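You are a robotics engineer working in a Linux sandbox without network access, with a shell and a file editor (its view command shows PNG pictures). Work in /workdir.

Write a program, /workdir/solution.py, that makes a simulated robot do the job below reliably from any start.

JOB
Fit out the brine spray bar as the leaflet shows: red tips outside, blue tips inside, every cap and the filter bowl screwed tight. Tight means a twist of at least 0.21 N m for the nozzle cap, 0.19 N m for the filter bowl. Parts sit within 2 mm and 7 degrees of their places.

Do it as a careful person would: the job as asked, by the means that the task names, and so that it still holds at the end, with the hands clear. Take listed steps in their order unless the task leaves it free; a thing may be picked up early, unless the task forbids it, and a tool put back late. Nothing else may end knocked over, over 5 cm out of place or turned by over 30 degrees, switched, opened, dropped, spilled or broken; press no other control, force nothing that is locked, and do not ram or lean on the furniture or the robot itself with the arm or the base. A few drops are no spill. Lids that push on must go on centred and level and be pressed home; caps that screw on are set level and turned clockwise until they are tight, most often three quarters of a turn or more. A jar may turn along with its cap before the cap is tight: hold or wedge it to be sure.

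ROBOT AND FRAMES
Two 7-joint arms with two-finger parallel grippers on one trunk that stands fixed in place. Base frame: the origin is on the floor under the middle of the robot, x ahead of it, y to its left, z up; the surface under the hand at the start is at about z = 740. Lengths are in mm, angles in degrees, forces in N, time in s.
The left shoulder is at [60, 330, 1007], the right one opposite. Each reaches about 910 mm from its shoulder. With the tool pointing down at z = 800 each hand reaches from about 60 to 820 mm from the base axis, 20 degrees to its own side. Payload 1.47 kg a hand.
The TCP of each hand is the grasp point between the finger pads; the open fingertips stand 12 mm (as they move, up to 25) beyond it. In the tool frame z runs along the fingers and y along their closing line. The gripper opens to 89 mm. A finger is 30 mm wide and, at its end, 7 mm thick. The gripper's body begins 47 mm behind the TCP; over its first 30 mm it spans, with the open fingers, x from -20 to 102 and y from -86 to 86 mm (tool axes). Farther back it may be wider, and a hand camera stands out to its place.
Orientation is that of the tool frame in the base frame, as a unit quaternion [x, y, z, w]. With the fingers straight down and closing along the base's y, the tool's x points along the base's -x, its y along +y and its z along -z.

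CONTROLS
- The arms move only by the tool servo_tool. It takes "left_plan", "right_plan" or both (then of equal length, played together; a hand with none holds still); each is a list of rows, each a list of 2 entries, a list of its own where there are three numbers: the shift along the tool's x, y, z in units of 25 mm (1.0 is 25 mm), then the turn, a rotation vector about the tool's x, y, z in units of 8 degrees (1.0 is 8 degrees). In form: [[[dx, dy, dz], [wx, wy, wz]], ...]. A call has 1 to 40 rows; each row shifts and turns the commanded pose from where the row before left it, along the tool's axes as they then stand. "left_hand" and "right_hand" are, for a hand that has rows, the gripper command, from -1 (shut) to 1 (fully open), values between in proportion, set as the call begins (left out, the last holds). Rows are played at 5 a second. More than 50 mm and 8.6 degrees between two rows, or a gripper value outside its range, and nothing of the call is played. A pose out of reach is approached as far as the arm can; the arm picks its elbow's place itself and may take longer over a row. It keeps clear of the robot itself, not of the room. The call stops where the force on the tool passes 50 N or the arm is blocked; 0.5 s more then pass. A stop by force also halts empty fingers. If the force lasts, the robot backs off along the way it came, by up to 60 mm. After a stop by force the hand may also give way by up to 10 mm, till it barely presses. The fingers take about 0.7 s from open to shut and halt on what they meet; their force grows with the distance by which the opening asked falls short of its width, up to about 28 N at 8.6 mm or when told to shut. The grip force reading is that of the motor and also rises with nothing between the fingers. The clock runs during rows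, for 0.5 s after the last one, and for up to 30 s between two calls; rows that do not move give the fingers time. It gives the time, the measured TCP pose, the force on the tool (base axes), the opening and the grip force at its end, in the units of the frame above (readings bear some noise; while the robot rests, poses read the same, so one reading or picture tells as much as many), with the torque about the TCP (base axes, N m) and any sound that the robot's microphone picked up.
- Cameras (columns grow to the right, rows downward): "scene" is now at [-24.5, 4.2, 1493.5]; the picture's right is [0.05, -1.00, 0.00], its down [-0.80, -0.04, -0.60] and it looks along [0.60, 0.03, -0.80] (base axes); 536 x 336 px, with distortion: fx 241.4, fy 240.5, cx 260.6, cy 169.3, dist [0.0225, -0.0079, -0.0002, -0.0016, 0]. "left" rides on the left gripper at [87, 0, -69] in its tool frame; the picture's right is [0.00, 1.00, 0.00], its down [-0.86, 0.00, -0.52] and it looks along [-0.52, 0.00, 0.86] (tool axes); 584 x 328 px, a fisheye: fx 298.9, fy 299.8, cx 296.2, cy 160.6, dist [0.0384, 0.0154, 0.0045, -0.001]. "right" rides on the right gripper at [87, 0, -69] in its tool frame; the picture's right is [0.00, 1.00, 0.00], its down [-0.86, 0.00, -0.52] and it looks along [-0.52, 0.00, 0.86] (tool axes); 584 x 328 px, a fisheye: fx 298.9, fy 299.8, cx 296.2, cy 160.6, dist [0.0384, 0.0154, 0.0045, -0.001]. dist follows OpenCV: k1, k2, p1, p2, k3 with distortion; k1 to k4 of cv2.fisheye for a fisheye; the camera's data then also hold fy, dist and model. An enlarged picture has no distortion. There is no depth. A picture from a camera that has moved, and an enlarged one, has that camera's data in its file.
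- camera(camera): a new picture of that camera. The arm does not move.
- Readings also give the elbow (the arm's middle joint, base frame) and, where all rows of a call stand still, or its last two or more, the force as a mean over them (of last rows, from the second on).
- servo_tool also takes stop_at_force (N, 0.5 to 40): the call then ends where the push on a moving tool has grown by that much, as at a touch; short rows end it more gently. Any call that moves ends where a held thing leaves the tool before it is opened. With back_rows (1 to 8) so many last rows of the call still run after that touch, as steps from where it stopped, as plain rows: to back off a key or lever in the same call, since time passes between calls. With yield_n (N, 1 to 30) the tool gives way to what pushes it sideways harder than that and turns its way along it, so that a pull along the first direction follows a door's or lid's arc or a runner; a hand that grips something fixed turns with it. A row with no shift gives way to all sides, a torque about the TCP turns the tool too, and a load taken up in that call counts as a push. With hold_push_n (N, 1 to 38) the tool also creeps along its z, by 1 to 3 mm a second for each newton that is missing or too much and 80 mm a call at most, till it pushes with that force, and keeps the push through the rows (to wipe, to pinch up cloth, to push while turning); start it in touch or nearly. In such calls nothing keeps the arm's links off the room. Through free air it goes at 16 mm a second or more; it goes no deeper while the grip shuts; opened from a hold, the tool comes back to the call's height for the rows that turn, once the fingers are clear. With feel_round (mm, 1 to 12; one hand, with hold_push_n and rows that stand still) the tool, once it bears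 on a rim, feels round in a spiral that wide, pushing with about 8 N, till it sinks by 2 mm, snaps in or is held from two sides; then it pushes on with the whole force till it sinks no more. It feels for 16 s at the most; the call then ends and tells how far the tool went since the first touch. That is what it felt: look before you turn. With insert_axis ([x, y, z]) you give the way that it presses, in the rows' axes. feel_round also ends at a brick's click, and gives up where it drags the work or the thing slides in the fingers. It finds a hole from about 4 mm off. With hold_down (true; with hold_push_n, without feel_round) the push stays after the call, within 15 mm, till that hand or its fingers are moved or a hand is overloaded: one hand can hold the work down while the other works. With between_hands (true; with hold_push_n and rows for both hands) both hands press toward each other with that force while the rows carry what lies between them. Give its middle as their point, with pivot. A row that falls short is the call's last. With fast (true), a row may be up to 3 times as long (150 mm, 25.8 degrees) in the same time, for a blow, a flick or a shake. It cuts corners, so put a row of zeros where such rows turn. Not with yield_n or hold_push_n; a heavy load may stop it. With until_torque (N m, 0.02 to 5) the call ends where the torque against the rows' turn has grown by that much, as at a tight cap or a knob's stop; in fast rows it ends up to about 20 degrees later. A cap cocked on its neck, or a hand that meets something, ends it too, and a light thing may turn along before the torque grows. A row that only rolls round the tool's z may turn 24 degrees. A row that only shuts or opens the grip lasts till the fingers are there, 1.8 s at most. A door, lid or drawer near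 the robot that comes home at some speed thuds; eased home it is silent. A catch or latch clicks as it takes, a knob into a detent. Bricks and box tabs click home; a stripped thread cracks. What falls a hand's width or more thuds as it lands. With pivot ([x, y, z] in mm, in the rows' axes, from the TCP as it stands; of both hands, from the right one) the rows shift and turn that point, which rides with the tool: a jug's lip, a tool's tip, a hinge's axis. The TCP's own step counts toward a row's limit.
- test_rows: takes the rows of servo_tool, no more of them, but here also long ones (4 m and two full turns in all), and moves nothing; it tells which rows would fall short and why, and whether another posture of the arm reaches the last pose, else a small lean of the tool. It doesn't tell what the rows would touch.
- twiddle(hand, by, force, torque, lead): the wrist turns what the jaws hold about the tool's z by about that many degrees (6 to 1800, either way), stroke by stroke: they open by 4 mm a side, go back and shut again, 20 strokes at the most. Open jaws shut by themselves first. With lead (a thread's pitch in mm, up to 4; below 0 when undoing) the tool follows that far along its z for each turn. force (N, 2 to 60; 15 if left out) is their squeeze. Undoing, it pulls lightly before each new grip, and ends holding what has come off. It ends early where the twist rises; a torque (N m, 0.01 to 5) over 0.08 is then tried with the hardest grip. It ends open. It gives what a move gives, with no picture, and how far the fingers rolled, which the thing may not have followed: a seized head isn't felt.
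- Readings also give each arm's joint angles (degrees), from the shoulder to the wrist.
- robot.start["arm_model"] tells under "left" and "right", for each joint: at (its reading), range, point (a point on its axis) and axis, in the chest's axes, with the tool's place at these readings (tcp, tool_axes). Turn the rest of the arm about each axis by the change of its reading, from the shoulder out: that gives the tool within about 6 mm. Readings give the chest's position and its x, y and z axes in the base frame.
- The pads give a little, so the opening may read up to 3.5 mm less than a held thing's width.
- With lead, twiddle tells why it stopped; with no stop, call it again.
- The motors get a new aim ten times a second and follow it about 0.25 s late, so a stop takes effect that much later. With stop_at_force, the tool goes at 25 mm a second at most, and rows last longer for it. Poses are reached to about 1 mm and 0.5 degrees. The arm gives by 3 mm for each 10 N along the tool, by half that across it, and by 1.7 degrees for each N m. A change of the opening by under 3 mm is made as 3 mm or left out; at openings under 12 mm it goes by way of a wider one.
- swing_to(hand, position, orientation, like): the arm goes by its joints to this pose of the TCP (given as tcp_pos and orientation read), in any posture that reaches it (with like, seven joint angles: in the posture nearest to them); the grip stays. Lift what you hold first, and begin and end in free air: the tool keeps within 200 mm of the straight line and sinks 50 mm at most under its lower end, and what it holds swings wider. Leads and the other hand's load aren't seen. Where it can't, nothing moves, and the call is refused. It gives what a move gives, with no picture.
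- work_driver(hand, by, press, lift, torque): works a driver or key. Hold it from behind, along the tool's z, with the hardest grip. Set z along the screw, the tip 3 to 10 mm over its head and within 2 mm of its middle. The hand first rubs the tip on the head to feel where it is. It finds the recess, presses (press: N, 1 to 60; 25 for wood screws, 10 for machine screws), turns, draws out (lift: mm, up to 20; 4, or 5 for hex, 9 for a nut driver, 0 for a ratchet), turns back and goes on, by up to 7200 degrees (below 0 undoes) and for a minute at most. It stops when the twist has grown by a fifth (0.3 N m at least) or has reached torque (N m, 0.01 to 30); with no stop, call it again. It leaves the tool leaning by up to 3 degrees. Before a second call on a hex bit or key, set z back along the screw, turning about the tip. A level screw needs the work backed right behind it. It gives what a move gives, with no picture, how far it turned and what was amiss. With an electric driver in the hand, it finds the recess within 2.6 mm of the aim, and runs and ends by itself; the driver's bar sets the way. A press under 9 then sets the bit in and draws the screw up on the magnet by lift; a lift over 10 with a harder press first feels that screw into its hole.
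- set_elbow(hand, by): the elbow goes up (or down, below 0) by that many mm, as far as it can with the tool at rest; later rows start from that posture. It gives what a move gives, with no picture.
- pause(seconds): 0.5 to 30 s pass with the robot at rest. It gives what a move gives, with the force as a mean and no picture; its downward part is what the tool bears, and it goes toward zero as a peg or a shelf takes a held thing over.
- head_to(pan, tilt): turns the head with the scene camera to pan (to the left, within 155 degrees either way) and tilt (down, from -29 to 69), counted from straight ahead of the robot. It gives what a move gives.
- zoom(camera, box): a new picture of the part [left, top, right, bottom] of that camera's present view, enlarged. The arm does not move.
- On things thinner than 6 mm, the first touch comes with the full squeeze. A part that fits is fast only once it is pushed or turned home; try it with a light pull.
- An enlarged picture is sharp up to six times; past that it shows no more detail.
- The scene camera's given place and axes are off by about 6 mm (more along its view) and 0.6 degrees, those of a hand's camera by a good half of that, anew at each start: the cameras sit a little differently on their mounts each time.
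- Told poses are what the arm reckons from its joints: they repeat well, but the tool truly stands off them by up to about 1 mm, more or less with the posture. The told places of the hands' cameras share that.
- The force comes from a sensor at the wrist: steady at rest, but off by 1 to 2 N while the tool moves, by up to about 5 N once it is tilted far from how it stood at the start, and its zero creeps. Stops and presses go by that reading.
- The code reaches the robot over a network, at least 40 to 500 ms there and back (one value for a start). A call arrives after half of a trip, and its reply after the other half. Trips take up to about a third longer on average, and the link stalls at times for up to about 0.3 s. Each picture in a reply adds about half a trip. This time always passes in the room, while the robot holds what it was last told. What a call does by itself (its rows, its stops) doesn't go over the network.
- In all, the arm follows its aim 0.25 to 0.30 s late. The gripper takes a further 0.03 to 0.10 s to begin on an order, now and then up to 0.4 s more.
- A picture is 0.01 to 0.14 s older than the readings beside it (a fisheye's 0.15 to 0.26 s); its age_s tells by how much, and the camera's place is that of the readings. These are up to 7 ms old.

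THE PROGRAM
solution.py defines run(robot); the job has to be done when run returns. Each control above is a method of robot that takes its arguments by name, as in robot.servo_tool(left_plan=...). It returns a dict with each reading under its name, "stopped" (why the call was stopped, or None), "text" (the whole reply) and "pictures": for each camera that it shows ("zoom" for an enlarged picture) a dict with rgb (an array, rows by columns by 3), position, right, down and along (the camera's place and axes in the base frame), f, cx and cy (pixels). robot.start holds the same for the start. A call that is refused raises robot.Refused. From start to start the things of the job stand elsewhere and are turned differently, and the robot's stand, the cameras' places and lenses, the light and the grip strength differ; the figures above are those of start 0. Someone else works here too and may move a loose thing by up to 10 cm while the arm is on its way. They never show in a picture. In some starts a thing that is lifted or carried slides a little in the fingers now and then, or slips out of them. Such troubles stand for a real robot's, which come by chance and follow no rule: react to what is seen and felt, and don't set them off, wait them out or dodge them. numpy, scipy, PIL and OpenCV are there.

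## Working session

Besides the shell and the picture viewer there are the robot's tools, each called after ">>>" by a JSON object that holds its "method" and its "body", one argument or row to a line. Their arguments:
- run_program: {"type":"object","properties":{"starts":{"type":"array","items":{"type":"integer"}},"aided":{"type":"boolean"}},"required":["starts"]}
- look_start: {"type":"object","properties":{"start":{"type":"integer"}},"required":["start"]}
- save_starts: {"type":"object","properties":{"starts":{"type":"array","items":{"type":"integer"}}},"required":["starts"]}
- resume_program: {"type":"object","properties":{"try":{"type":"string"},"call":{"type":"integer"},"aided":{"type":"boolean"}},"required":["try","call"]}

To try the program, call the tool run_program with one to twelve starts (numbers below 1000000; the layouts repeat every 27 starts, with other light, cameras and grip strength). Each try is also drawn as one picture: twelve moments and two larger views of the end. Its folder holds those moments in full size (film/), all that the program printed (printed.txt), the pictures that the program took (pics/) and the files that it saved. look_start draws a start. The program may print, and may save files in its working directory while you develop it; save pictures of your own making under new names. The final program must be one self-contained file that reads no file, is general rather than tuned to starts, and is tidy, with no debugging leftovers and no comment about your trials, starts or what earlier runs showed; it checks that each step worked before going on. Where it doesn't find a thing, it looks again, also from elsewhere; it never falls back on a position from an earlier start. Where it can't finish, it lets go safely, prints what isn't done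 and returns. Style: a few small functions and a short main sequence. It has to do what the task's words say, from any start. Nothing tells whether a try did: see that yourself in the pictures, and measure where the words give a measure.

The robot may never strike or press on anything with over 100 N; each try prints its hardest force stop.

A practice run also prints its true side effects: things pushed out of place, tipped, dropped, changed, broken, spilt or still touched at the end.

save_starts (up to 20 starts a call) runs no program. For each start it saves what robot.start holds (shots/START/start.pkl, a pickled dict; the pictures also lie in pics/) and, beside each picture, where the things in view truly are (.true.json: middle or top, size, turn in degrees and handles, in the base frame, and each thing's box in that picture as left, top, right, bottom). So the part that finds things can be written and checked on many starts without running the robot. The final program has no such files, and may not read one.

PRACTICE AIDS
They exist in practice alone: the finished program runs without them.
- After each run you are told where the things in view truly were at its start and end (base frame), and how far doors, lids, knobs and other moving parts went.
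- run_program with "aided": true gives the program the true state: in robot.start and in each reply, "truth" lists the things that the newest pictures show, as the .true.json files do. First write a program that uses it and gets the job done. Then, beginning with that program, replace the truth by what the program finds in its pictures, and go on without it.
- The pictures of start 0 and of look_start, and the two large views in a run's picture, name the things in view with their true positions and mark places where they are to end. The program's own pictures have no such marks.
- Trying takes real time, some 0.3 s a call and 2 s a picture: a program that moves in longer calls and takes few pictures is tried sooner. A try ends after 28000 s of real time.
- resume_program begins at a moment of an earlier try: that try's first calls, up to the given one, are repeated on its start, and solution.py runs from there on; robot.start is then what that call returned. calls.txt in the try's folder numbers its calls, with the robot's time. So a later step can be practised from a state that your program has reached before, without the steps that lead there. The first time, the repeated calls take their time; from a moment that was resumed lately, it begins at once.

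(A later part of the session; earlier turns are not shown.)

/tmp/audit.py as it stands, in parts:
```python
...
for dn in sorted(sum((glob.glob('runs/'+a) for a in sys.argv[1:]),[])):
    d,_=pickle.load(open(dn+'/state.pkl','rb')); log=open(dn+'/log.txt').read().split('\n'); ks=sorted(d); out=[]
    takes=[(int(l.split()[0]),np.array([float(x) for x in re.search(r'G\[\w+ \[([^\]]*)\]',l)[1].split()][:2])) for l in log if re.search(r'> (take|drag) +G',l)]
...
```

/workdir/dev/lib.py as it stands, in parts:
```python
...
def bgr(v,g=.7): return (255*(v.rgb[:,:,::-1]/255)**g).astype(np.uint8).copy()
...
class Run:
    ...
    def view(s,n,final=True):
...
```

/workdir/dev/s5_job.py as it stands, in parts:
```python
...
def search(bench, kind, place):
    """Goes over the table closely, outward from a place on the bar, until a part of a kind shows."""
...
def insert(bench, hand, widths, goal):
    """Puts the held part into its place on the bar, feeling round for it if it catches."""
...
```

>>> {"method": "run_program", "body": {
  "starts": [115,116,117,118,119,120,121,124,125,127,135,136]
}}

```text
start 115: the program ran to its end; ended at 1614 s after 801 calls; force stops 0; side effects: none; picture: runs/048_start115/film.png
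truly, at the start (base frame, mm): tip strainer middle [644.0, -32.0, 754.0], turned -131.0 degrees; red spray tip middle [642.0, -411.0, 749.0], turned -146.0 degrees; tip strainer middle [375.0, -19.0, 754.0], turned 70.0 degrees; blue spray tip middle [605.0, -340.0, 749.0], turned -75.0 degrees; tip strainer middle [563.0, -68.0, 754.0], turned 140.0 degrees; blue spray tip middle [568.0, -361.0, 749.0], turned -20.0 degrees; tip strainer middle [444.0, -294.0, 754.0], turned 83.0 degrees; red spray tip middle [442.0, -429.0, 749.0], turned 104.0 degrees; filter screen middle [382.0, 238.0, 770.0], turned -82.0 degrees; nozzle cap middle [664.0, 286.0, 748.0], turned 43.0 degrees; nozzle cap middle [579.0, 223.0, 748.0], turned -101.0 degrees; nozzle cap middle [468.0, -344.0, 748.0], turned -9.0 degrees; nozzle cap middle [525.0, -119.0, 748.0], turned 175.0 degrees; filter bowl middle [475.0, -200.0, 765.0], turned 99.0 degrees; strainer block middle [490.0, 70.0, 749.0], turned -90.0 degrees; leaflet middle [828.0, -164.0, 873.0], turned -103.0 degrees
truly, at the end (base frame, mm): red spray tip middle [600.0, -25.0, 825.0], turned -148.0 degrees; tip strainer middle [600.0, -185.0, 802.0], turned 59.0 degrees; blue spray tip middle [600.0, -105.0, 825.0], turned -95.0 degrees; tip strainer middle [600.0, -265.0, 802.0], turned 145.0 degrees; blue spray tip middle [600.0, -185.0, 824.0], turned -41.0 degrees; tip strainer middle [600.0, -105.0, 802.0], turned 79.0 degrees; red spray tip middle [600.0, -266.0, 825.0], turned 90.0 degrees; filter screen middle [601.0, 70.0, 822.0], turned -92.0 degrees; nozzle cap middle [600.0, -25.0, 814.0], turned -133.0 degrees; nozzle cap middle [600.0, -105.0, 814.0], turned 66.0 degrees; nozzle cap middle [600.0, -265.0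, 814.0], turned 173.0 degrees; nozzle cap middle [600.0, -185.0, 814.0], turned -61.0 degrees; filter bowl middle [600.0, 70.0, 826.0], turned -76.0 degrees
281  red tip is not between the fingers.

start 116: the program ran to its end; ended at 1631 s after 785 calls; force stops 0; side effects: none; picture: runs/048_start116/film.png
truly, at the start (base frame, mm): tip strainer middle [513.0, 43.0, 754.0], turned -92.0 degrees; red spray tip middle [690.0, -317.0, 749.0], turned 18.0 degrees; tip strainer middle [820.0, 146.0, 754.0], turned 4.0 degrees; blue spray tip middle [579.0, -413.0, 749.0], turned -12.0 degrees; tip strainer middle [532.0, 168.0, 754.0], turned -146.0 degrees; blue spray tip middle [771.0, -77.0, 749.0], turned 64.0 degrees; tip strainer middle [645.0, -28.0, 754.0], turned 22.0 degrees; red spray tip middle [758.0, -408.0, 749.0], turned -155.0 degrees; filter screen middle [579.0, -51.0, 770.0], turned 134.0 degrees; nozzle cap middle [607.0, 346.0, 748.0], turned -158.0 degrees; nozzle cap middle [552.0, 321.0, 748.0], turned -169.0 degrees; nozzle cap middle [646.0, -157.0, 748.0], turned 142.0 degrees; nozzle cap middle [747.0, -292.0, 748.0], turned -93.0 degrees; filter bowl middle [528.0, -144.0, 765.0], turned 162.0 degrees; strainer block middle [590.0, 120.0, 749.0], turned -90.0 degrees
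truly, at the end (base frame, mm): tip strainer middle [700.0, -55.0, 802.0], turned 77.0 degrees; red spray tip middle [700.0, -215.0, 825.0], turned 10.0 degrees; tip strainer middle [700.0, -135.0, 802.0], turned -82.0 degrees; blue spray tip middle [700.0, -136.0, 825.0], turned -19.0 degrees; tip strainer middle [700.0, 25.0, 802.0], turned -150.0 degrees; tip strainer middle [700.0, -216.0, 802.0], turned 11.0 degrees; red spray tip middle [700.0, 25.0, 825.0], turned -121.0 degrees; filter screen middle [701.0, 120.0, 822.0], turned 134.0 degrees; nozzle cap middle [700.0, 25.0, 814.0], turned -19.0 degrees; nozzle cap middle [700.0, -55.0, 814.0], turned 1.0 degrees; nozzle cap middle [700.0, -135.0, 814.0], turned -51.0 degrees; nozzle cap middle [700.0, -215.0, 814.0], turned 75.0 degrees; filter bowl middle [700.0, 120.0, 826.0], turned 4.0 degrees

start 117: the program ran to its end; ended at 1700 s after 860 calls; force stops 0; side effects: none; picture: runs/048_start117/film.png
truly, at the start (base frame, mm): tip strainer middle [514.0, 6.0, 754.0], turned 147.0 degrees; red spray tip middle [730.0, -356.0, 749.0], turned -88.0 degrees; tip strainer middle [447.0, 80.0, 754.0], turned 52.0 degrees; blue spray tip middle [440.0, -237.0, 749.0], turned 134.0 degrees; tip strainer middle [719.0, 247.0, 754.0], turned -37.0 degrees; blue spray tip middle [750.0, -165.0, 749.0], turned 31.0 degrees; tip strainer middle [445.0, 145.0, 754.0], turned 84.0 degrees; red spray tip middle [544.0, -370.0, 749.0], turned 31.0 degrees; filter screen middle [478.0, -61.0, 770.0], turned -15.0 degrees; nozzle cap middle [649.0, 309.0, 748.0], turned -62.0 degrees; nozzle cap middle [485.0, 286.0, 748.0], turned 38.0 degrees; nozzle cap middle [733.0, -76.0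, 748.0], turned -128.0 degrees; nozzle cap middle [493.0, -237.0, 748.0], turned -65.0 degrees; filter bowl middle [571.0, -142.0, 765.0], turned 28.0 degrees; strainer block middle [540.0, 120.0, 749.0], turned -90.0 degrees
truly, at the end (base frame, mm): tip strainer middle [650.0, -215.0, 802.0], turned 154.0 degrees; red spray tip middle [650.0, 25.0, 825.0], turned -91.0 degrees; tip strainer middle [650.0, -55.0, 802.0], turned 35.0 degrees; blue spray tip middle [650.0, -135.0, 825.0], turned 119.0 degrees; tip strainer middle [650.0, 24.0, 802.0], turned -32.0 degrees; blue spray tip middle [650.0, -55.0, 825.0], turned 59.0 degrees; tip strainer middle [650.0, -135.0, 802.0], turned 25.0 degrees; red spray tip middle [650.0, -215.0, 825.0], turned 30.0 degrees; filter screen middle [650.0, 119.0, 822.0], turned -15.0 degrees; nozzle cap middle [650.0, 25.0, 814.0], turned 111.0 degrees; nozzle cap middle [650.0, -55.0, 814.0], turned -138.0 degrees; nozzle cap middle [650.0, -135.0, 814.0], turned 52.0 degrees; nozzle cap middle [650.0, -215.0, 814.0], turned 168.0 degrees; filter bowl middle [650.0, 120.0, 826.0], turned -91.0 degrees
152  strainer is not between the fingers.

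start 118: the program ran to its end; ended at 2172 s after 879 calls; force stops 0; side effects: none; picture: runs/048_start118/film.png
truly, at the start (base frame, mm): tip strainer middle [432.0, 383.0, 754.0], turned 149.0 degrees; red spray tip middle [329.0, -226.0, 749.0], turned 4.0 degrees; tip strainer middle [529.0, 67.0, 754.0], turned -33.0 degrees; blue spray tip middle [413.0, -101.0, 749.0], turned 13.0 degrees; tip strainer middle [541.0, 260.0, 754.0], turned -149.0 degrees; blue spray tip middle [320.0, -80.0, 749.0], turned 48.0 degrees; tip strainer middle [521.0, 322.0, 754.0], turned -93.0 degrees; red spray tip middle [450.0, -345.0, 749.0], turned -37.0 degrees; filter screen middle [526.0, -18.0, 770.0], turned -65.0 degrees; nozzle cap middle [239.0, 163.0, 748.0], turned -50.0 degrees; nozzle cap middle [233.0, 383.0, 748.0], turned 156.0 degrees; nozzle cap middle [384.0, -48.0, 748.0], turned 0.0 degrees; nozzle cap middle [533.0, -334.0, 748.0], turned 24.0 degrees; filter bowl middle [320.0, 62.0, 765.0], turned -3.0 degrees; leaflet middle [688.0, 1.0, 873.0], turned -83.0 degrees
truly, at the end (base frame, mm): tip strainer middle [451.0, -115.0, 802.0], turned 74.0 degrees; red spray tip middle [451.0, 125.0, 825.0], turned -9.0 degrees; tip strainer middle [450.0, -35.0, 802.0], turned -38.0 degrees; blue spray tip middle [450.0, -35.0, 825.0], turned -9.0 degrees; tip strainer middle [450.0, 45.0, 802.0], turned -152.0 degrees; blue spray tip middle [450.0, 45.0, 825.0], turned 36.0 degrees; tip strainer middle [450.0, 125.0, 802.0], turned -103.0 degrees; red spray tip middle [450.0, -115.0, 825.0], turned -44.0 degrees; filter screen middle [450.0, 220.0, 822.0], turned -74.0 degrees; nozzle cap middle [450.0, 45.0, 814.0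], turned 144.0 degrees; nozzle cap middle [450.0, 125.0, 814.0], turned -32.0 degrees; nozzle cap middle [450.0, -35.0, 814.0], turned 170.0 degrees; nozzle cap middle [450.0, -115.0, 814.0], turned 136.0 degrees; filter bowl middle [450.0, 220.0, 826.0], turned -123.0 degrees
134  strainer is not between the fingers.
727  filter bowl slipped out of the fingers.

start 119: the program ran to its end; ended at 1582 s after 780 calls; force stops 0; side effects: none; picture: runs/048_start119/film.png
truly, at the start (base frame, mm): tip strainer middle [633.0, 267.0, 754.0], turned -168.0 degrees; red spray tip middle [650.0, 168.0, 749.0], turned -37.0 degrees; tip strainer middle [492.0, 154.0, 754.0], turned 160.0 degrees; blue spray tip middle [378.0, 21.0, 749.0], turned -159.0 degrees; tip strainer middle [380.0, -28.0, 754.0], turned 175.0 degrees; blue spray tip middle [388.0, -133.0, 749.0], turned -45.0 degrees; tip strainer middle [614.0, -199.0, 754.0], turned -14.0 degrees; red spray tip middle [322.0, 8.0, 749.0], turned -24.0 degrees; filter screen middle [616.0, 24.0, 770.0], turned 54.0 degrees; nozzle cap middle [547.0, 235.0, 748.0], turned 17.0 degrees; nozzle cap middle [367.0, 215.0, 748.0], turned -20.0 degrees; nozzle cap middle [481.0, -154.0, 748.0], turned -114.0 degrees; nozzle cap middle [499.0, -98.0, 748.0], turned -177.0 degrees; filter bowl middle [384.0, 343.0, 765.0], turned -72.0 degrees; strainer block middle [440.0, 170.0, 749.0], turned -90.0 degrees
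truly, at the end (base frame, mm): tip strainer middle [550.0, 75.0, 802.0], turned 172.0 degrees; red spray tip middle [550.0, 75.0, 825.0], turned -70.0 degrees; tip strainer middle [550.0, -6.0, 802.0], turned 168.0 degrees; blue spray tip middle [550.0, -5.0, 825.0], turned -151.0 degrees; tip strainer middle [550.0, -165.0, 802.0], turned 180.0 degrees; blue spray tip middle [550.0, -85.0, 825.0], turned -40.0 degrees; tip strainer middle [550.0, -85.0, 802.0], turned 10.0 degrees; red spray tip middle [550.0, -165.0, 825.0], turned -34.0 degrees; filter screen middle [550.0, 170.0, 822.0], turned 64.0 degrees; nozzle cap middle [550.0, 75.0, 814.0], turned -171.0 degrees; nozzle cap middle [550.0, -5.0, 814.0], turned 164.0 degrees; nozzle cap middle [550.0, -165.0, 814.0], turned 49.0 degrees; nozzle cap middle [550.0, -85.0, 814.0], turned 2.0 degrees; filter bowl middle [550.0, 170.0, 826.0], turned 123.0 degrees

start 120: the program ran to its end; ended at 1335 s after 715 calls; force stops 0; side effects: none; picture: runs/048_start120/film.png
truly, at the start (base frame, mm): tip strainer middle [749.0, -340.0, 754.0], turned 92.0 degrees; red spray tip middle [285.0, -654.0, 749.0], turned -48.0 degrees; tip strainer middle [511.0, -413.0, 754.0], turned 164.0 degrees; blue spray tip middle [473.0, -304.0, 749.0], turned -170.0 degrees; tip strainer middle [477.0, -355.0, 754.0], turned -33.0 degrees; blue spray tip middle [428.0, -719.0, 749.0], turned -49.0 degrees; tip strainer middle [825.0, -167.0, 754.0], turned 6.0 degrees; red spray tip middle [574.0, -454.0, 749.0], turned -68.0 degrees; filter screen middle [809.0, -433.0, 770.0], turned 20.0 degrees; nozzle cap middle [660.0, -138.0, 748.0], turned -134.0 degrees; nozzle cap middle [691.0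, -190.0, 748.0], turned -69.0 degrees; nozzle cap middle [375.0, -740.0, 748.0], turned 69.0 degrees; nozzle cap middle [303.0, -567.0, 748.0], turned -146.0 degrees; filter bowl middle [382.0, -416.0, 765.0], turned 120.0 degrees; strainer block middle [608.0, -297.0, 749.0], turned -135.0 degrees; leaflet middle [652.0, -685.0, 873.0], turned -133.0 degrees
truly, at the end (base frame, mm): tip strainer middle [619.0, -442.0, 802.0], turned 96.0 degrees; red spray tip middle [449.0, -612.0, 825.0], turned -49.0 degrees; tip strainer middle [450.0, -612.0, 802.0], turned 147.0 degrees; blue spray tip middle [563.0, -499.0, 825.0], turned -173.0 degrees; tip strainer middle [506.0, -555.0, 802.0], turned -27.0 degrees; blue spray tip middle [506.0, -555.0, 825.0], turned -47.0 degrees; tip strainer middle [562.0, -498.0, 802.0], turned 6.0 degrees; red spray tip middle [619.0, -442.0, 825.0], turned -98.0 degrees; filter screen middle [686.0, -375.0, 822.0], turned 16.0 degrees; nozzle cap middle [619.0, -442.0, 814.0], turned 53.0 degrees; nozzle cap middle [562.0, -499.0, 814.0], turned 91.0 degrees; nozzle cap middle [449.0, -612.0, 814.0], turned -117.0 degrees; nozzle cap middle [506.0, -555.0, 814.0], turned 42.0 degrees; filter bowl middle [686.0, -375.0, 826.0], turned -132.0 degrees

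start 121: the program ran to its end; ended at 1633 s after 830 calls; force stops 0; side effects: none; picture: runs/048_start121/film.png
truly, at the start (base frame, mm): tip strainer middle [732.0, 249.0, 754.0], turned 54.0 degrees; red spray tip middle [487.0, -72.0, 749.0], turned 154.0 degrees; tip strainer middle [375.0, 321.0, 754.0], turned -142.0 degrees; blue spray tip middle [544.0, -203.0, 749.0], turned 42.0 degrees; tip strainer middle [391.0, -70.0, 754.0], turned 61.0 degrees; blue spray tip middle [372.0, -29.0, 749.0], turned -82.0 degrees; tip strainer middle [380.0, 76.0, 754.0], turned 15.0 degrees; red spray tip middle [611.0, -20.0, 749.0], turned 104.0 degrees; filter screen middle [583.0, 198.0, 770.0], turned 110.0 degrees; nozzle cap middle [593.0, 279.0, 748.0], turned 137.0 degrees; nozzle cap middle [604.0, 387.0, 748.0], turned 101.0 degrees; nozzle cap middle [453.0, -264.0, 748.0], turned 120.0 degrees; nozzle cap middle [523.0, 77.0, 748.0], turned -111.0 degrees; filter bowl middle [327.0, 159.0, 765.0], turned 79.0 degrees; strainer block middle [440.0, 220.0, 749.0], turned -90.0 degrees
truly, at the end (base frame, mm): tip strainer middle [550.0, 45.0, 802.0], turned 40.0 degrees; red spray tip middle [550.0, -115.0, 825.0], turned 161.0 degrees; tip strainer middle [550.0, 124.0, 802.0], turned -139.0 degrees; blue spray tip middle [550.0, -35.0, 825.0], turned 39.0 degrees; tip strainer middle [550.0, -115.0, 802.0], turned 61.0 degrees; blue spray tip middle [550.0, 45.0, 825.0], turned -85.0 degrees; tip strainer middle [550.0, -35.0, 802.0], turned 8.0 degrees; red spray tip middle [550.0, 125.0, 825.0], turned 90.0 degrees; filter screen middle [551.0, 220.0, 822.0], turned 100.0 degrees; nozzle cap middle [550.0,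 45.0, 814.0], turned -40.0 degrees; nozzle cap middle [550.0, 125.0, 814.0], turned -78.0 degrees; nozzle cap middle [550.0, -115.0, 814.0], turned -67.0 degrees; nozzle cap middle [550.0, -35.0, 814.0], turned 91.0 degrees; filter bowl middle [550.0, 220.0, 826.0], turned -105.0 degrees
405  cap is not between the fingers.

start 124: the program ran to its end; ended at 1808 s after 821 calls; force stops 0; side effects: none; picture: runs/048_start124/film.png
truly, at the start (base frame, mm): tip strainer middle [690.0, 461.0, 754.0], turned -15.0 degrees; red spray tip middle [743.0, 262.0, 749.0], turned -177.0 degrees; tip strainer middle [749.0, 107.0, 754.0], turned 7.0 degrees; blue spray tip middle [628.0, -92.0, 749.0], turned -39.0 degrees; tip strainer middle [475.0, 55.0, 754.0], turned 60.0 degrees; blue spray tip middle [625.0, -298.0, 749.0], turned -49.0 degrees; tip strainer middle [763.0, 322.0, 754.0], turned 153.0 degrees; red spray tip middle [533.0, -153.0, 749.0], turned 98.0 degrees; filter screen middle [655.0, 53.0, 770.0], turned -29.0 degrees; nozzle cap middle [629.0, 527.0, 748.0], turned 17.0 degrees; nozzle cap middle [763.0, 386.0, 748.0], turned 54.0 degrees; nozzle cap middle [840.0, -147.0, 748.0], turned -178.0 degrees; nozzle cap middle [596.0, -201.0, 748.0], turned 93.0 degrees; filter bowl middle [671.0, 290.0, 765.0], turned 70.0 degrees; strainer block middle [590.0, 220.0, 749.0], turned -90.0 degrees
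truly, at the end (base frame, mm): tip strainer middle [700.0, 125.0, 802.0], turned -22.0 degrees; red spray tip middle [701.0, 125.0, 825.0], turned -176.0 degrees; tip strainer middle [700.0, -36.0, 802.0], turned -26.0 degrees; blue spray tip middle [701.0, 45.0, 825.0], turned -47.0 degrees; tip strainer middle [700.0, -115.0, 802.0], turned 67.0 degrees; blue spray tip middle [700.0, -35.0, 825.0], turned -36.0 degrees; tip strainer middle [700.0, 45.0, 802.0], turned 144.0 degrees; red spray tip middle [700.0, -116.0, 825.0], turned 78.0 degrees; filter screen middle [700.0, 220.0, 822.0], turned -19.0 degrees; nozzle cap middle [700.0, 125.0, 814.0], turned 101.0 degrees; nozzle cap middle [700.0, 45.0, 814.0], turned -165.0 degrees; nozzle cap middle [700.0, -35.0, 814.0], turned 30.0 degrees; nozzle cap middle [700.0, -115.0, 814.0], turned -42.0 degrees; filter bowl middle [700.0, 220.0, 826.0], turned -106.0 degrees
222  red tip is not between the fingers.

start 125: the program ran to its end; ended at 1977 s after 900 calls; force stops 0; side effects: none; picture: runs/048_start125/film.png
truly, at the start (base frame, mm): tip strainer middle [438.0, -27.0, 754.0], turned 107.0 degrees; red spray tip middle [516.0, -349.0, 749.0], turned -118.0 degrees; tip strainer middle [385.0, -91.0, 754.0], turned -56.0 degrees; blue spray tip middle [646.0, -179.0, 749.0], turned 146.0 degrees; tip strainer middle [350.0, 85.0, 754.0], turned 43.0 degrees; blue spray tip middle [443.0, -92.0, 749.0], turned 19.0 degrees; tip strainer middle [504.0, 114.0, 754.0], turned 109.0 degrees; red spray tip middle [422.0, -348.0, 749.0], turned -86.0 degrees; filter screen middle [428.0, -141.0, 770.0], turned -13.0 degrees; nozzle cap middle [367.0, 153.0, 748.0],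 turned -165.0 degrees; nozzle cap middle [358.0, 288.0, 748.0], turned 179.0 degrees; nozzle cap middle [324.0, -157.0, 748.0], turned -124.0 degrees; nozzle cap middle [520.0, -62.0, 748.0], turned -69.0 degrees; filter bowl middle [312.0, -32.0, 765.0], turned -22.0 degrees; strainer block middle [440.0, 70.0, 749.0], turned -90.0 degrees; leaflet middle [786.0, -198.0, 873.0], turned -94.0 degrees
truly, at the end (base frame, mm): tip strainer middle [550.0, -105.0, 802.0], turned 104.0 degrees; red spray tip middle [550.0, -25.0, 825.0], turned -123.0 degrees; tip strainer middle [550.0, -185.0, 802.0], turned -55.0 degrees; blue spray tip middle [550.0, -185.0, 825.0], turned 139.0 degrees; tip strainer middle [550.0, -265.0, 802.0], turned 76.0 degrees; blue spray tip middle [550.0, -105.0, 825.0], turned 5.0 degrees; tip strainer middle [550.0, -25.0, 802.0], turned 105.0 degrees; red spray tip middle [550.0, -265.0, 825.0], turned -94.0 degrees; filter screen middle [550.0, 70.0, 822.0], turned -17.0 degrees; nozzle cap middle [550.0, -25.0, 814.0], turned -88.0 degrees; nozzle cap middle [550.0, -105.0, 814.0], turned -45.0 degrees; nozzle cap middle [550.0, -265.0, 814.0], turned -15.0 degrees; nozzle cap middle [550.0, -185.0, 814.0], turned 67.0 degrees; filter bowl middle [550.0, 70.0, 826.0], turned 161.0 degrees
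292  red tip is not between the fingers.
476  cap slipped out of the fingers.

start 127: the program ran to its end; ended at 1594 s after 786 calls; force stops 0; side effects: none; picture: runs/048_start127/film.png
truly, at the start (base frame, mm): tip strainer middle [459.0, 66.0, 754.0], turned 56.0 degrees; red spray tip middle [579.0, -38.0, 749.0], turned -168.0 degrees; tip strainer middle [380.0, 35.0, 754.0], turned -12.0 degrees; blue spray tip middle [578.0, -83.0, 749.0], turned -124.0 degrees; tip strainer middle [503.0, 247.0, 754.0], turned -79.0 degrees; blue spray tip middle [538.0, 64.0, 749.0], turned 38.0 degrees; tip strainer middle [432.0, -49.0, 754.0], turned 91.0 degrees; red spray tip middle [350.0, -179.0, 749.0], turned -58.0 degrees; filter screen middle [282.0, 221.0, 770.0], turned 48.0 degrees; nozzle cap middle [454.0, 240.0, 748.0], turned -59.0 degrees; nozzle cap middle [284.0, 322.0, 748.0], turned 152.0 degrees; nozzle cap middle [455.0, -121.0, 748.0], turned 157.0 degrees; nozzle cap middle [395.0, -282.0, 748.0], turned 66.0 degrees; filter bowl middle [294.0, -13.0, 765.0], turned -59.0 degrees; strainer block middle [390.0, 170.0, 749.0], turned -90.0 degrees; leaflet middle [712.0, 116.0, 873.0], turned -88.0 degrees
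truly, at the end (base frame, mm): tip strainer middle [500.0, -5.0, 802.0], turned 43.0 degrees; red spray tip middle [500.0, 75.0, 825.0], turned 175.0 degrees; tip strainer middle [500.0, -86.0, 802.0], turned -10.0 degrees; blue spray tip middle [500.0, -85.0, 825.0], turned -139.0 degrees; tip strainer middle [500.0, 74.0, 802.0], turned -79.0 degrees; blue spray tip middle [500.0, -5.0, 825.0], turned 20.0 degrees; tip strainer middle [500.0, -166.0, 802.0], turned 69.0 degrees; red spray tip middle [500.0, -165.0, 825.0], turned -64.0 degrees; filter screen middle [500.0, 169.0, 822.0], turned 40.0 degrees; nozzle cap middle [500.0, -5.0, 814.0], turned 166.0 degrees; nozzle cap middle [500.0, 75.0, 814.0], turned 62.0 degrees; nozzle cap middle [500.0, -85.0, 814.0], turned -57.0 degrees; nozzle cap middle [500.0, -165.0, 814.0], turned -114.0 degrees; filter bowl middle [500.0, 170.0, 826.0], turned -17.0 degrees

start 135: the program ran to its end; ended at 1679 s after 838 calls; force stops 0; side effects: none; picture: runs/048_start135/film.png
truly, at the start (base frame, mm): tip strainer middle [635.0, 181.0, 754.0], turned 34.0 degrees; red spray tip middle [379.0, 20.0, 749.0], turned 159.0 degrees; tip strainer middle [662.0, 4.0, 754.0], turned -173.0 degrees; blue spray tip middle [468.0, -294.0, 749.0], turned -24.0 degrees; tip strainer middle [580.0, -23.0, 754.0], turned -102.0 degrees; blue spray tip middle [420.0, 6.0, 749.0], turned -18.0 degrees; tip strainer middle [515.0, -2.0, 754.0], turned -176.0 degrees; red spray tip middle [373.0, -152.0, 749.0], turned 180.0 degrees; filter screen middle [680.0, -55.0, 770.0], turned 82.0 degrees; nozzle cap middle [412.0, 195.0, 748.0], turned -174.0 degrees; nozzle cap middle [582.0, 281.0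, 748.0], turned -59.0 degrees; nozzle cap middle [646.0, -205.0, 748.0], turned 155.0 degrees; nozzle cap middle [396.0, -202.0, 748.0], turned 135.0 degrees; filter bowl middle [486.0, 343.0, 765.0], turned -37.0 degrees; strainer block middle [490.0, 120.0, 749.0], turned -90.0 degrees
truly, at the end (base frame, mm): tip strainer middle [600.0, 25.0, 802.0], turned 15.0 degrees; red spray tip middle [600.0, 25.0, 825.0], turned 147.0 degrees; blue spray tip middle [600.0, -136.0, 824.0], turned -14.0 degrees; tip strainer middle [600.0, -55.0, 802.0], turned -80.0 degrees; blue spray tip middle [600.0, -55.0, 825.0], turned -19.0 degrees; tip strainer middle [600.0, -135.0, 802.0], turned 175.0 degrees; red spray tip middle [600.0, -216.0, 825.0], turned 167.0 degrees; filter screen middle [601.0, 119.0, 822.0], turned 122.0 degrees; nozzle cap middle [600.0, -55.0, 814.0], turned 19.0 degrees; nozzle cap middle [600.0, 25.0, 814.0], turned 33.0 degrees; nozzle cap middle [600.0, -215.0, 814.0], turned -14.0 degrees; nozzle cap middle [600.0, -135.0, 814.0], turned -52.0 degrees; filter bowl middle [600.0, 120.0, 826.0], turned 114.0 degrees
193  strainer is not between the fingers.

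start 136: the program ran to its end; ended at 1857 s after 904 calls; force stops 0; side effects: none; picture: runs/048_start136/film.png
truly, at the start (base frame, mm): tip strainer middle [540.0, 299.0, 754.0], turned 165.0 degrees; red spray tip middle [569.0, -284.0, 749.0], turned 118.0 degrees; tip strainer middle [421.0, 57.0, 754.0], turned 48.0 degrees; blue spray tip middle [646.0, -429.0, 749.0], turned 135.0 degrees; tip strainer middle [642.0, -107.0, 754.0], turned -122.0 degrees; blue spray tip middle [538.0, -17.0, 749.0], turned 111.0 degrees; tip strainer middle [747.0, 346.0, 754.0], turned -146.0 degrees; red spray tip middle [539.0, 58.0, 749.0], turned 109.0 degrees; filter screen middle [634.0, 15.0, 770.0], turned 131.0 degrees; nozzle cap middle [567.0, 212.0, 748.0], turned 7.0 degrees; nozzle cap middle [426.0, 221.0, 748.0], turned 66.0 degrees; nozzle cap middle [399.0, -59.0, 748.0], turned 27.0 degrees; nozzle cap middle [499.0, -97.0, 748.0], turned -101.0 degrees; filter bowl middle [623.0, 307.0, 765.0], turned -47.0 degrees; strainer block middle [490.0, 170.0, 749.0], turned -90.0 degrees
truly, at the end (base frame, mm): tip strainer middle [601.0, -5.0, 802.0], turned 146.0 degrees; red spray tip middle [600.0, -165.0, 825.0], turned 100.0 degrees; tip strainer middle [600.0, -86.0, 802.0], turned 50.0 degrees; blue spray tip middle [600.0, -86.0, 825.0], turned 150.0 degrees; tip strainer middle [600.0, -165.0, 802.0], turned -126.0 degrees; blue spray tip middle [600.0, -5.0, 825.0], turned 111.0 degrees; tip strainer middle [600.0, 75.0, 802.0], turned -150.0 degrees; red spray tip middle [601.0, 75.0, 824.0], turned 97.0 degrees; filter screen middle [601.0, 170.0, 822.0], turned 131.0 degrees; nozzle cap middle [600.0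, -5.0, 814.0], turned -160.0 degrees; nozzle cap middle [600.0, 75.0, 814.0], turned -121.0 degrees; nozzle cap middle [600.0, -85.0, 814.0], turned -162.0 degrees; nozzle cap middle [600.0, -165.0, 814.0], turned 76.0 degrees; filter bowl middle [600.0, 170.0, 826.0], turned 62.0 degrees
334  blue tip is not between the fingers.
424  blue tip slipped out of the fingers.
```

```bash
cd /workdir && export OMP_NUM_THREADS=1 && python3 /tmp/audit.py '048_*'; cat > /tmp/ins.py <<'E'
# ins.py RUN:kind ... : the inspection pictures of a kind
import sys,re; sys.path.insert(0,'dev')
from lib import *
tiles=[]
for a in sys.argv[1:]:
    name,kind=a.split(':'); r=Run(name)
    for l in open(r.dir+'/log.txt'):
        m=re.search(rf'^ *(\d+) .*inspect \w+ {kind} (\d+) -> True',l)
        if m:
            im=cv2.resize(bgr(r.view(int(m[1]))),(240,240),interpolation=cv2.INTER_AREA); cv2.putText(im,f'{r.start} {m[2]}',(3,18),0,.6,(0,0,255),2); tiles.append(im)
tiles+= [np.zeros((240,240,3),np.uint8)]*(-len(tiles)%6)
cv2.imwrite('v/a.png',np.vstack([np.hstack(tiles[i:i+6]) for i in range(0,len(tiles),6)]))
E
rm -f v/a.png; python3 /tmp/ins.py '048_start116:cap' '048_start135:strainer'
```

```text
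048_start115 6TTT 6TTT 6T0.27T 6TTT 7TTT
048_start116 6TTT 6TTT 6TTT 6TTT 7TTT
048_start117 6TTT 6TTT 6TTT 6TTT 7TTT
048_start118 6TTT 6TTT 6TTT 6TTT 7TTT
048_start119 6TTT 6TTT 6TTT 6TTT 7TTT
   654-680 filter screen [616.0, 25.0] 1.0 -> [([615.0, 16.0], 1.0)]
048_start120 6TTT 6TTT 6TTT 6TTT 7TTT
   136-141 blue tip [478.0, -294.0] -0.1 -> [([473.0, -302.0], 1.0)]
048_start121 6TTT 6TTT 6TTT 6TTT 7TTT
048_start124 8TTT 6TTT 6TTT 6TTT 7TTT
048_start125 6TTT 6TTT 6TTT 6TTT 7TTT
   766-771 filter bowl [287.0, -18.0] -0.1 -> [([312.0, -32.0], -0.1)]
048_start127 6TTT 6TT0.25 6TTT 6TTT 7TTT
   648-653 filter bowl [282.0, 5.0] -0.1 -> [([294.0, -13.0], -0.1)]
048_start135 6TTT 6TTT 6TTT 6TTT 7TTT
048_start136 6TTT 6TTT 6TTT 6TTT 7TTT
   160-165 filter bowl [615.0, 324.0] -0.1 -> [([623.0, 306.0], -0.1)]
```

View /workdir/v/a.png

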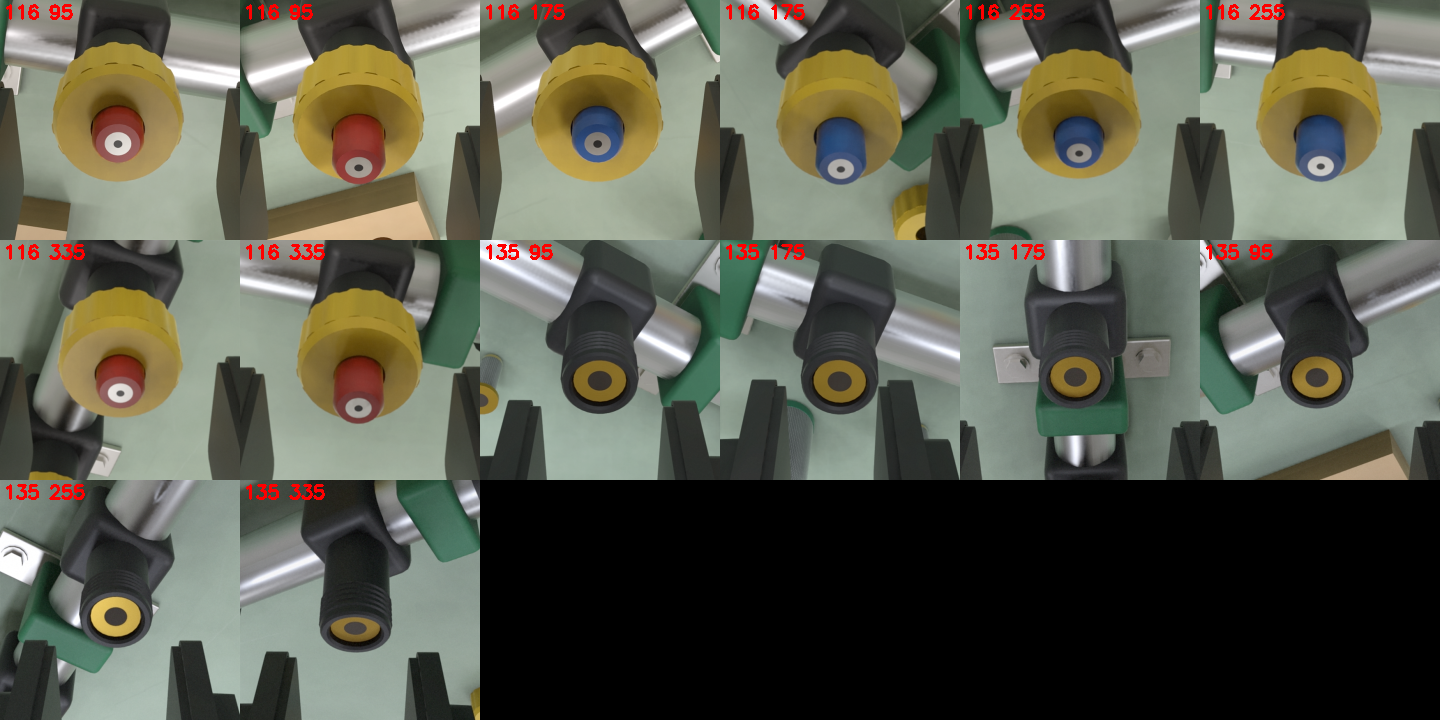

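```bash
cd /workdir && cat dev/build.sh && dev/build.sh final && wc -l solution.py && awk 'length>120{print FILENAME": "FNR}' solution.py; python3 -m pyflakes solution.py 2>&1 | head; grep -n "open(\|print(\|import " solution.py
```

```text
#!/bin/bash
# build.sh [final | experiment.py]
cd /workdir
if [ "$1" = final ]; then cat dev/s[0-9]_*.py > solution.py; else cat dev/s[0-9]_*.py dev/tail.py $1 > solution.py; fi
python3 -m py_compile solution.py && wc -l solution.py
1550 solution.py
1550 solution.py
python3.13: No module named pyflakes
5:import heapq
6:from collections import Counter
7:from dataclasses import dataclass, replace
8:from functools import lru_cache
9:from itertools import chain, product
11:import cv2
12:import numpy as np
13:from scipy.ndimage import gaussian_filter1d, maximum_filter1d
14:from scipy.optimize import least_squares
15:from scipy.spatial.transform import Rotation
1537:            print(f'Mishap: {trouble}.')
1550:        print('Not done:', ', '.join(f'{verb} {kind.name}' for verb, kind, _ in due) + '.')
```

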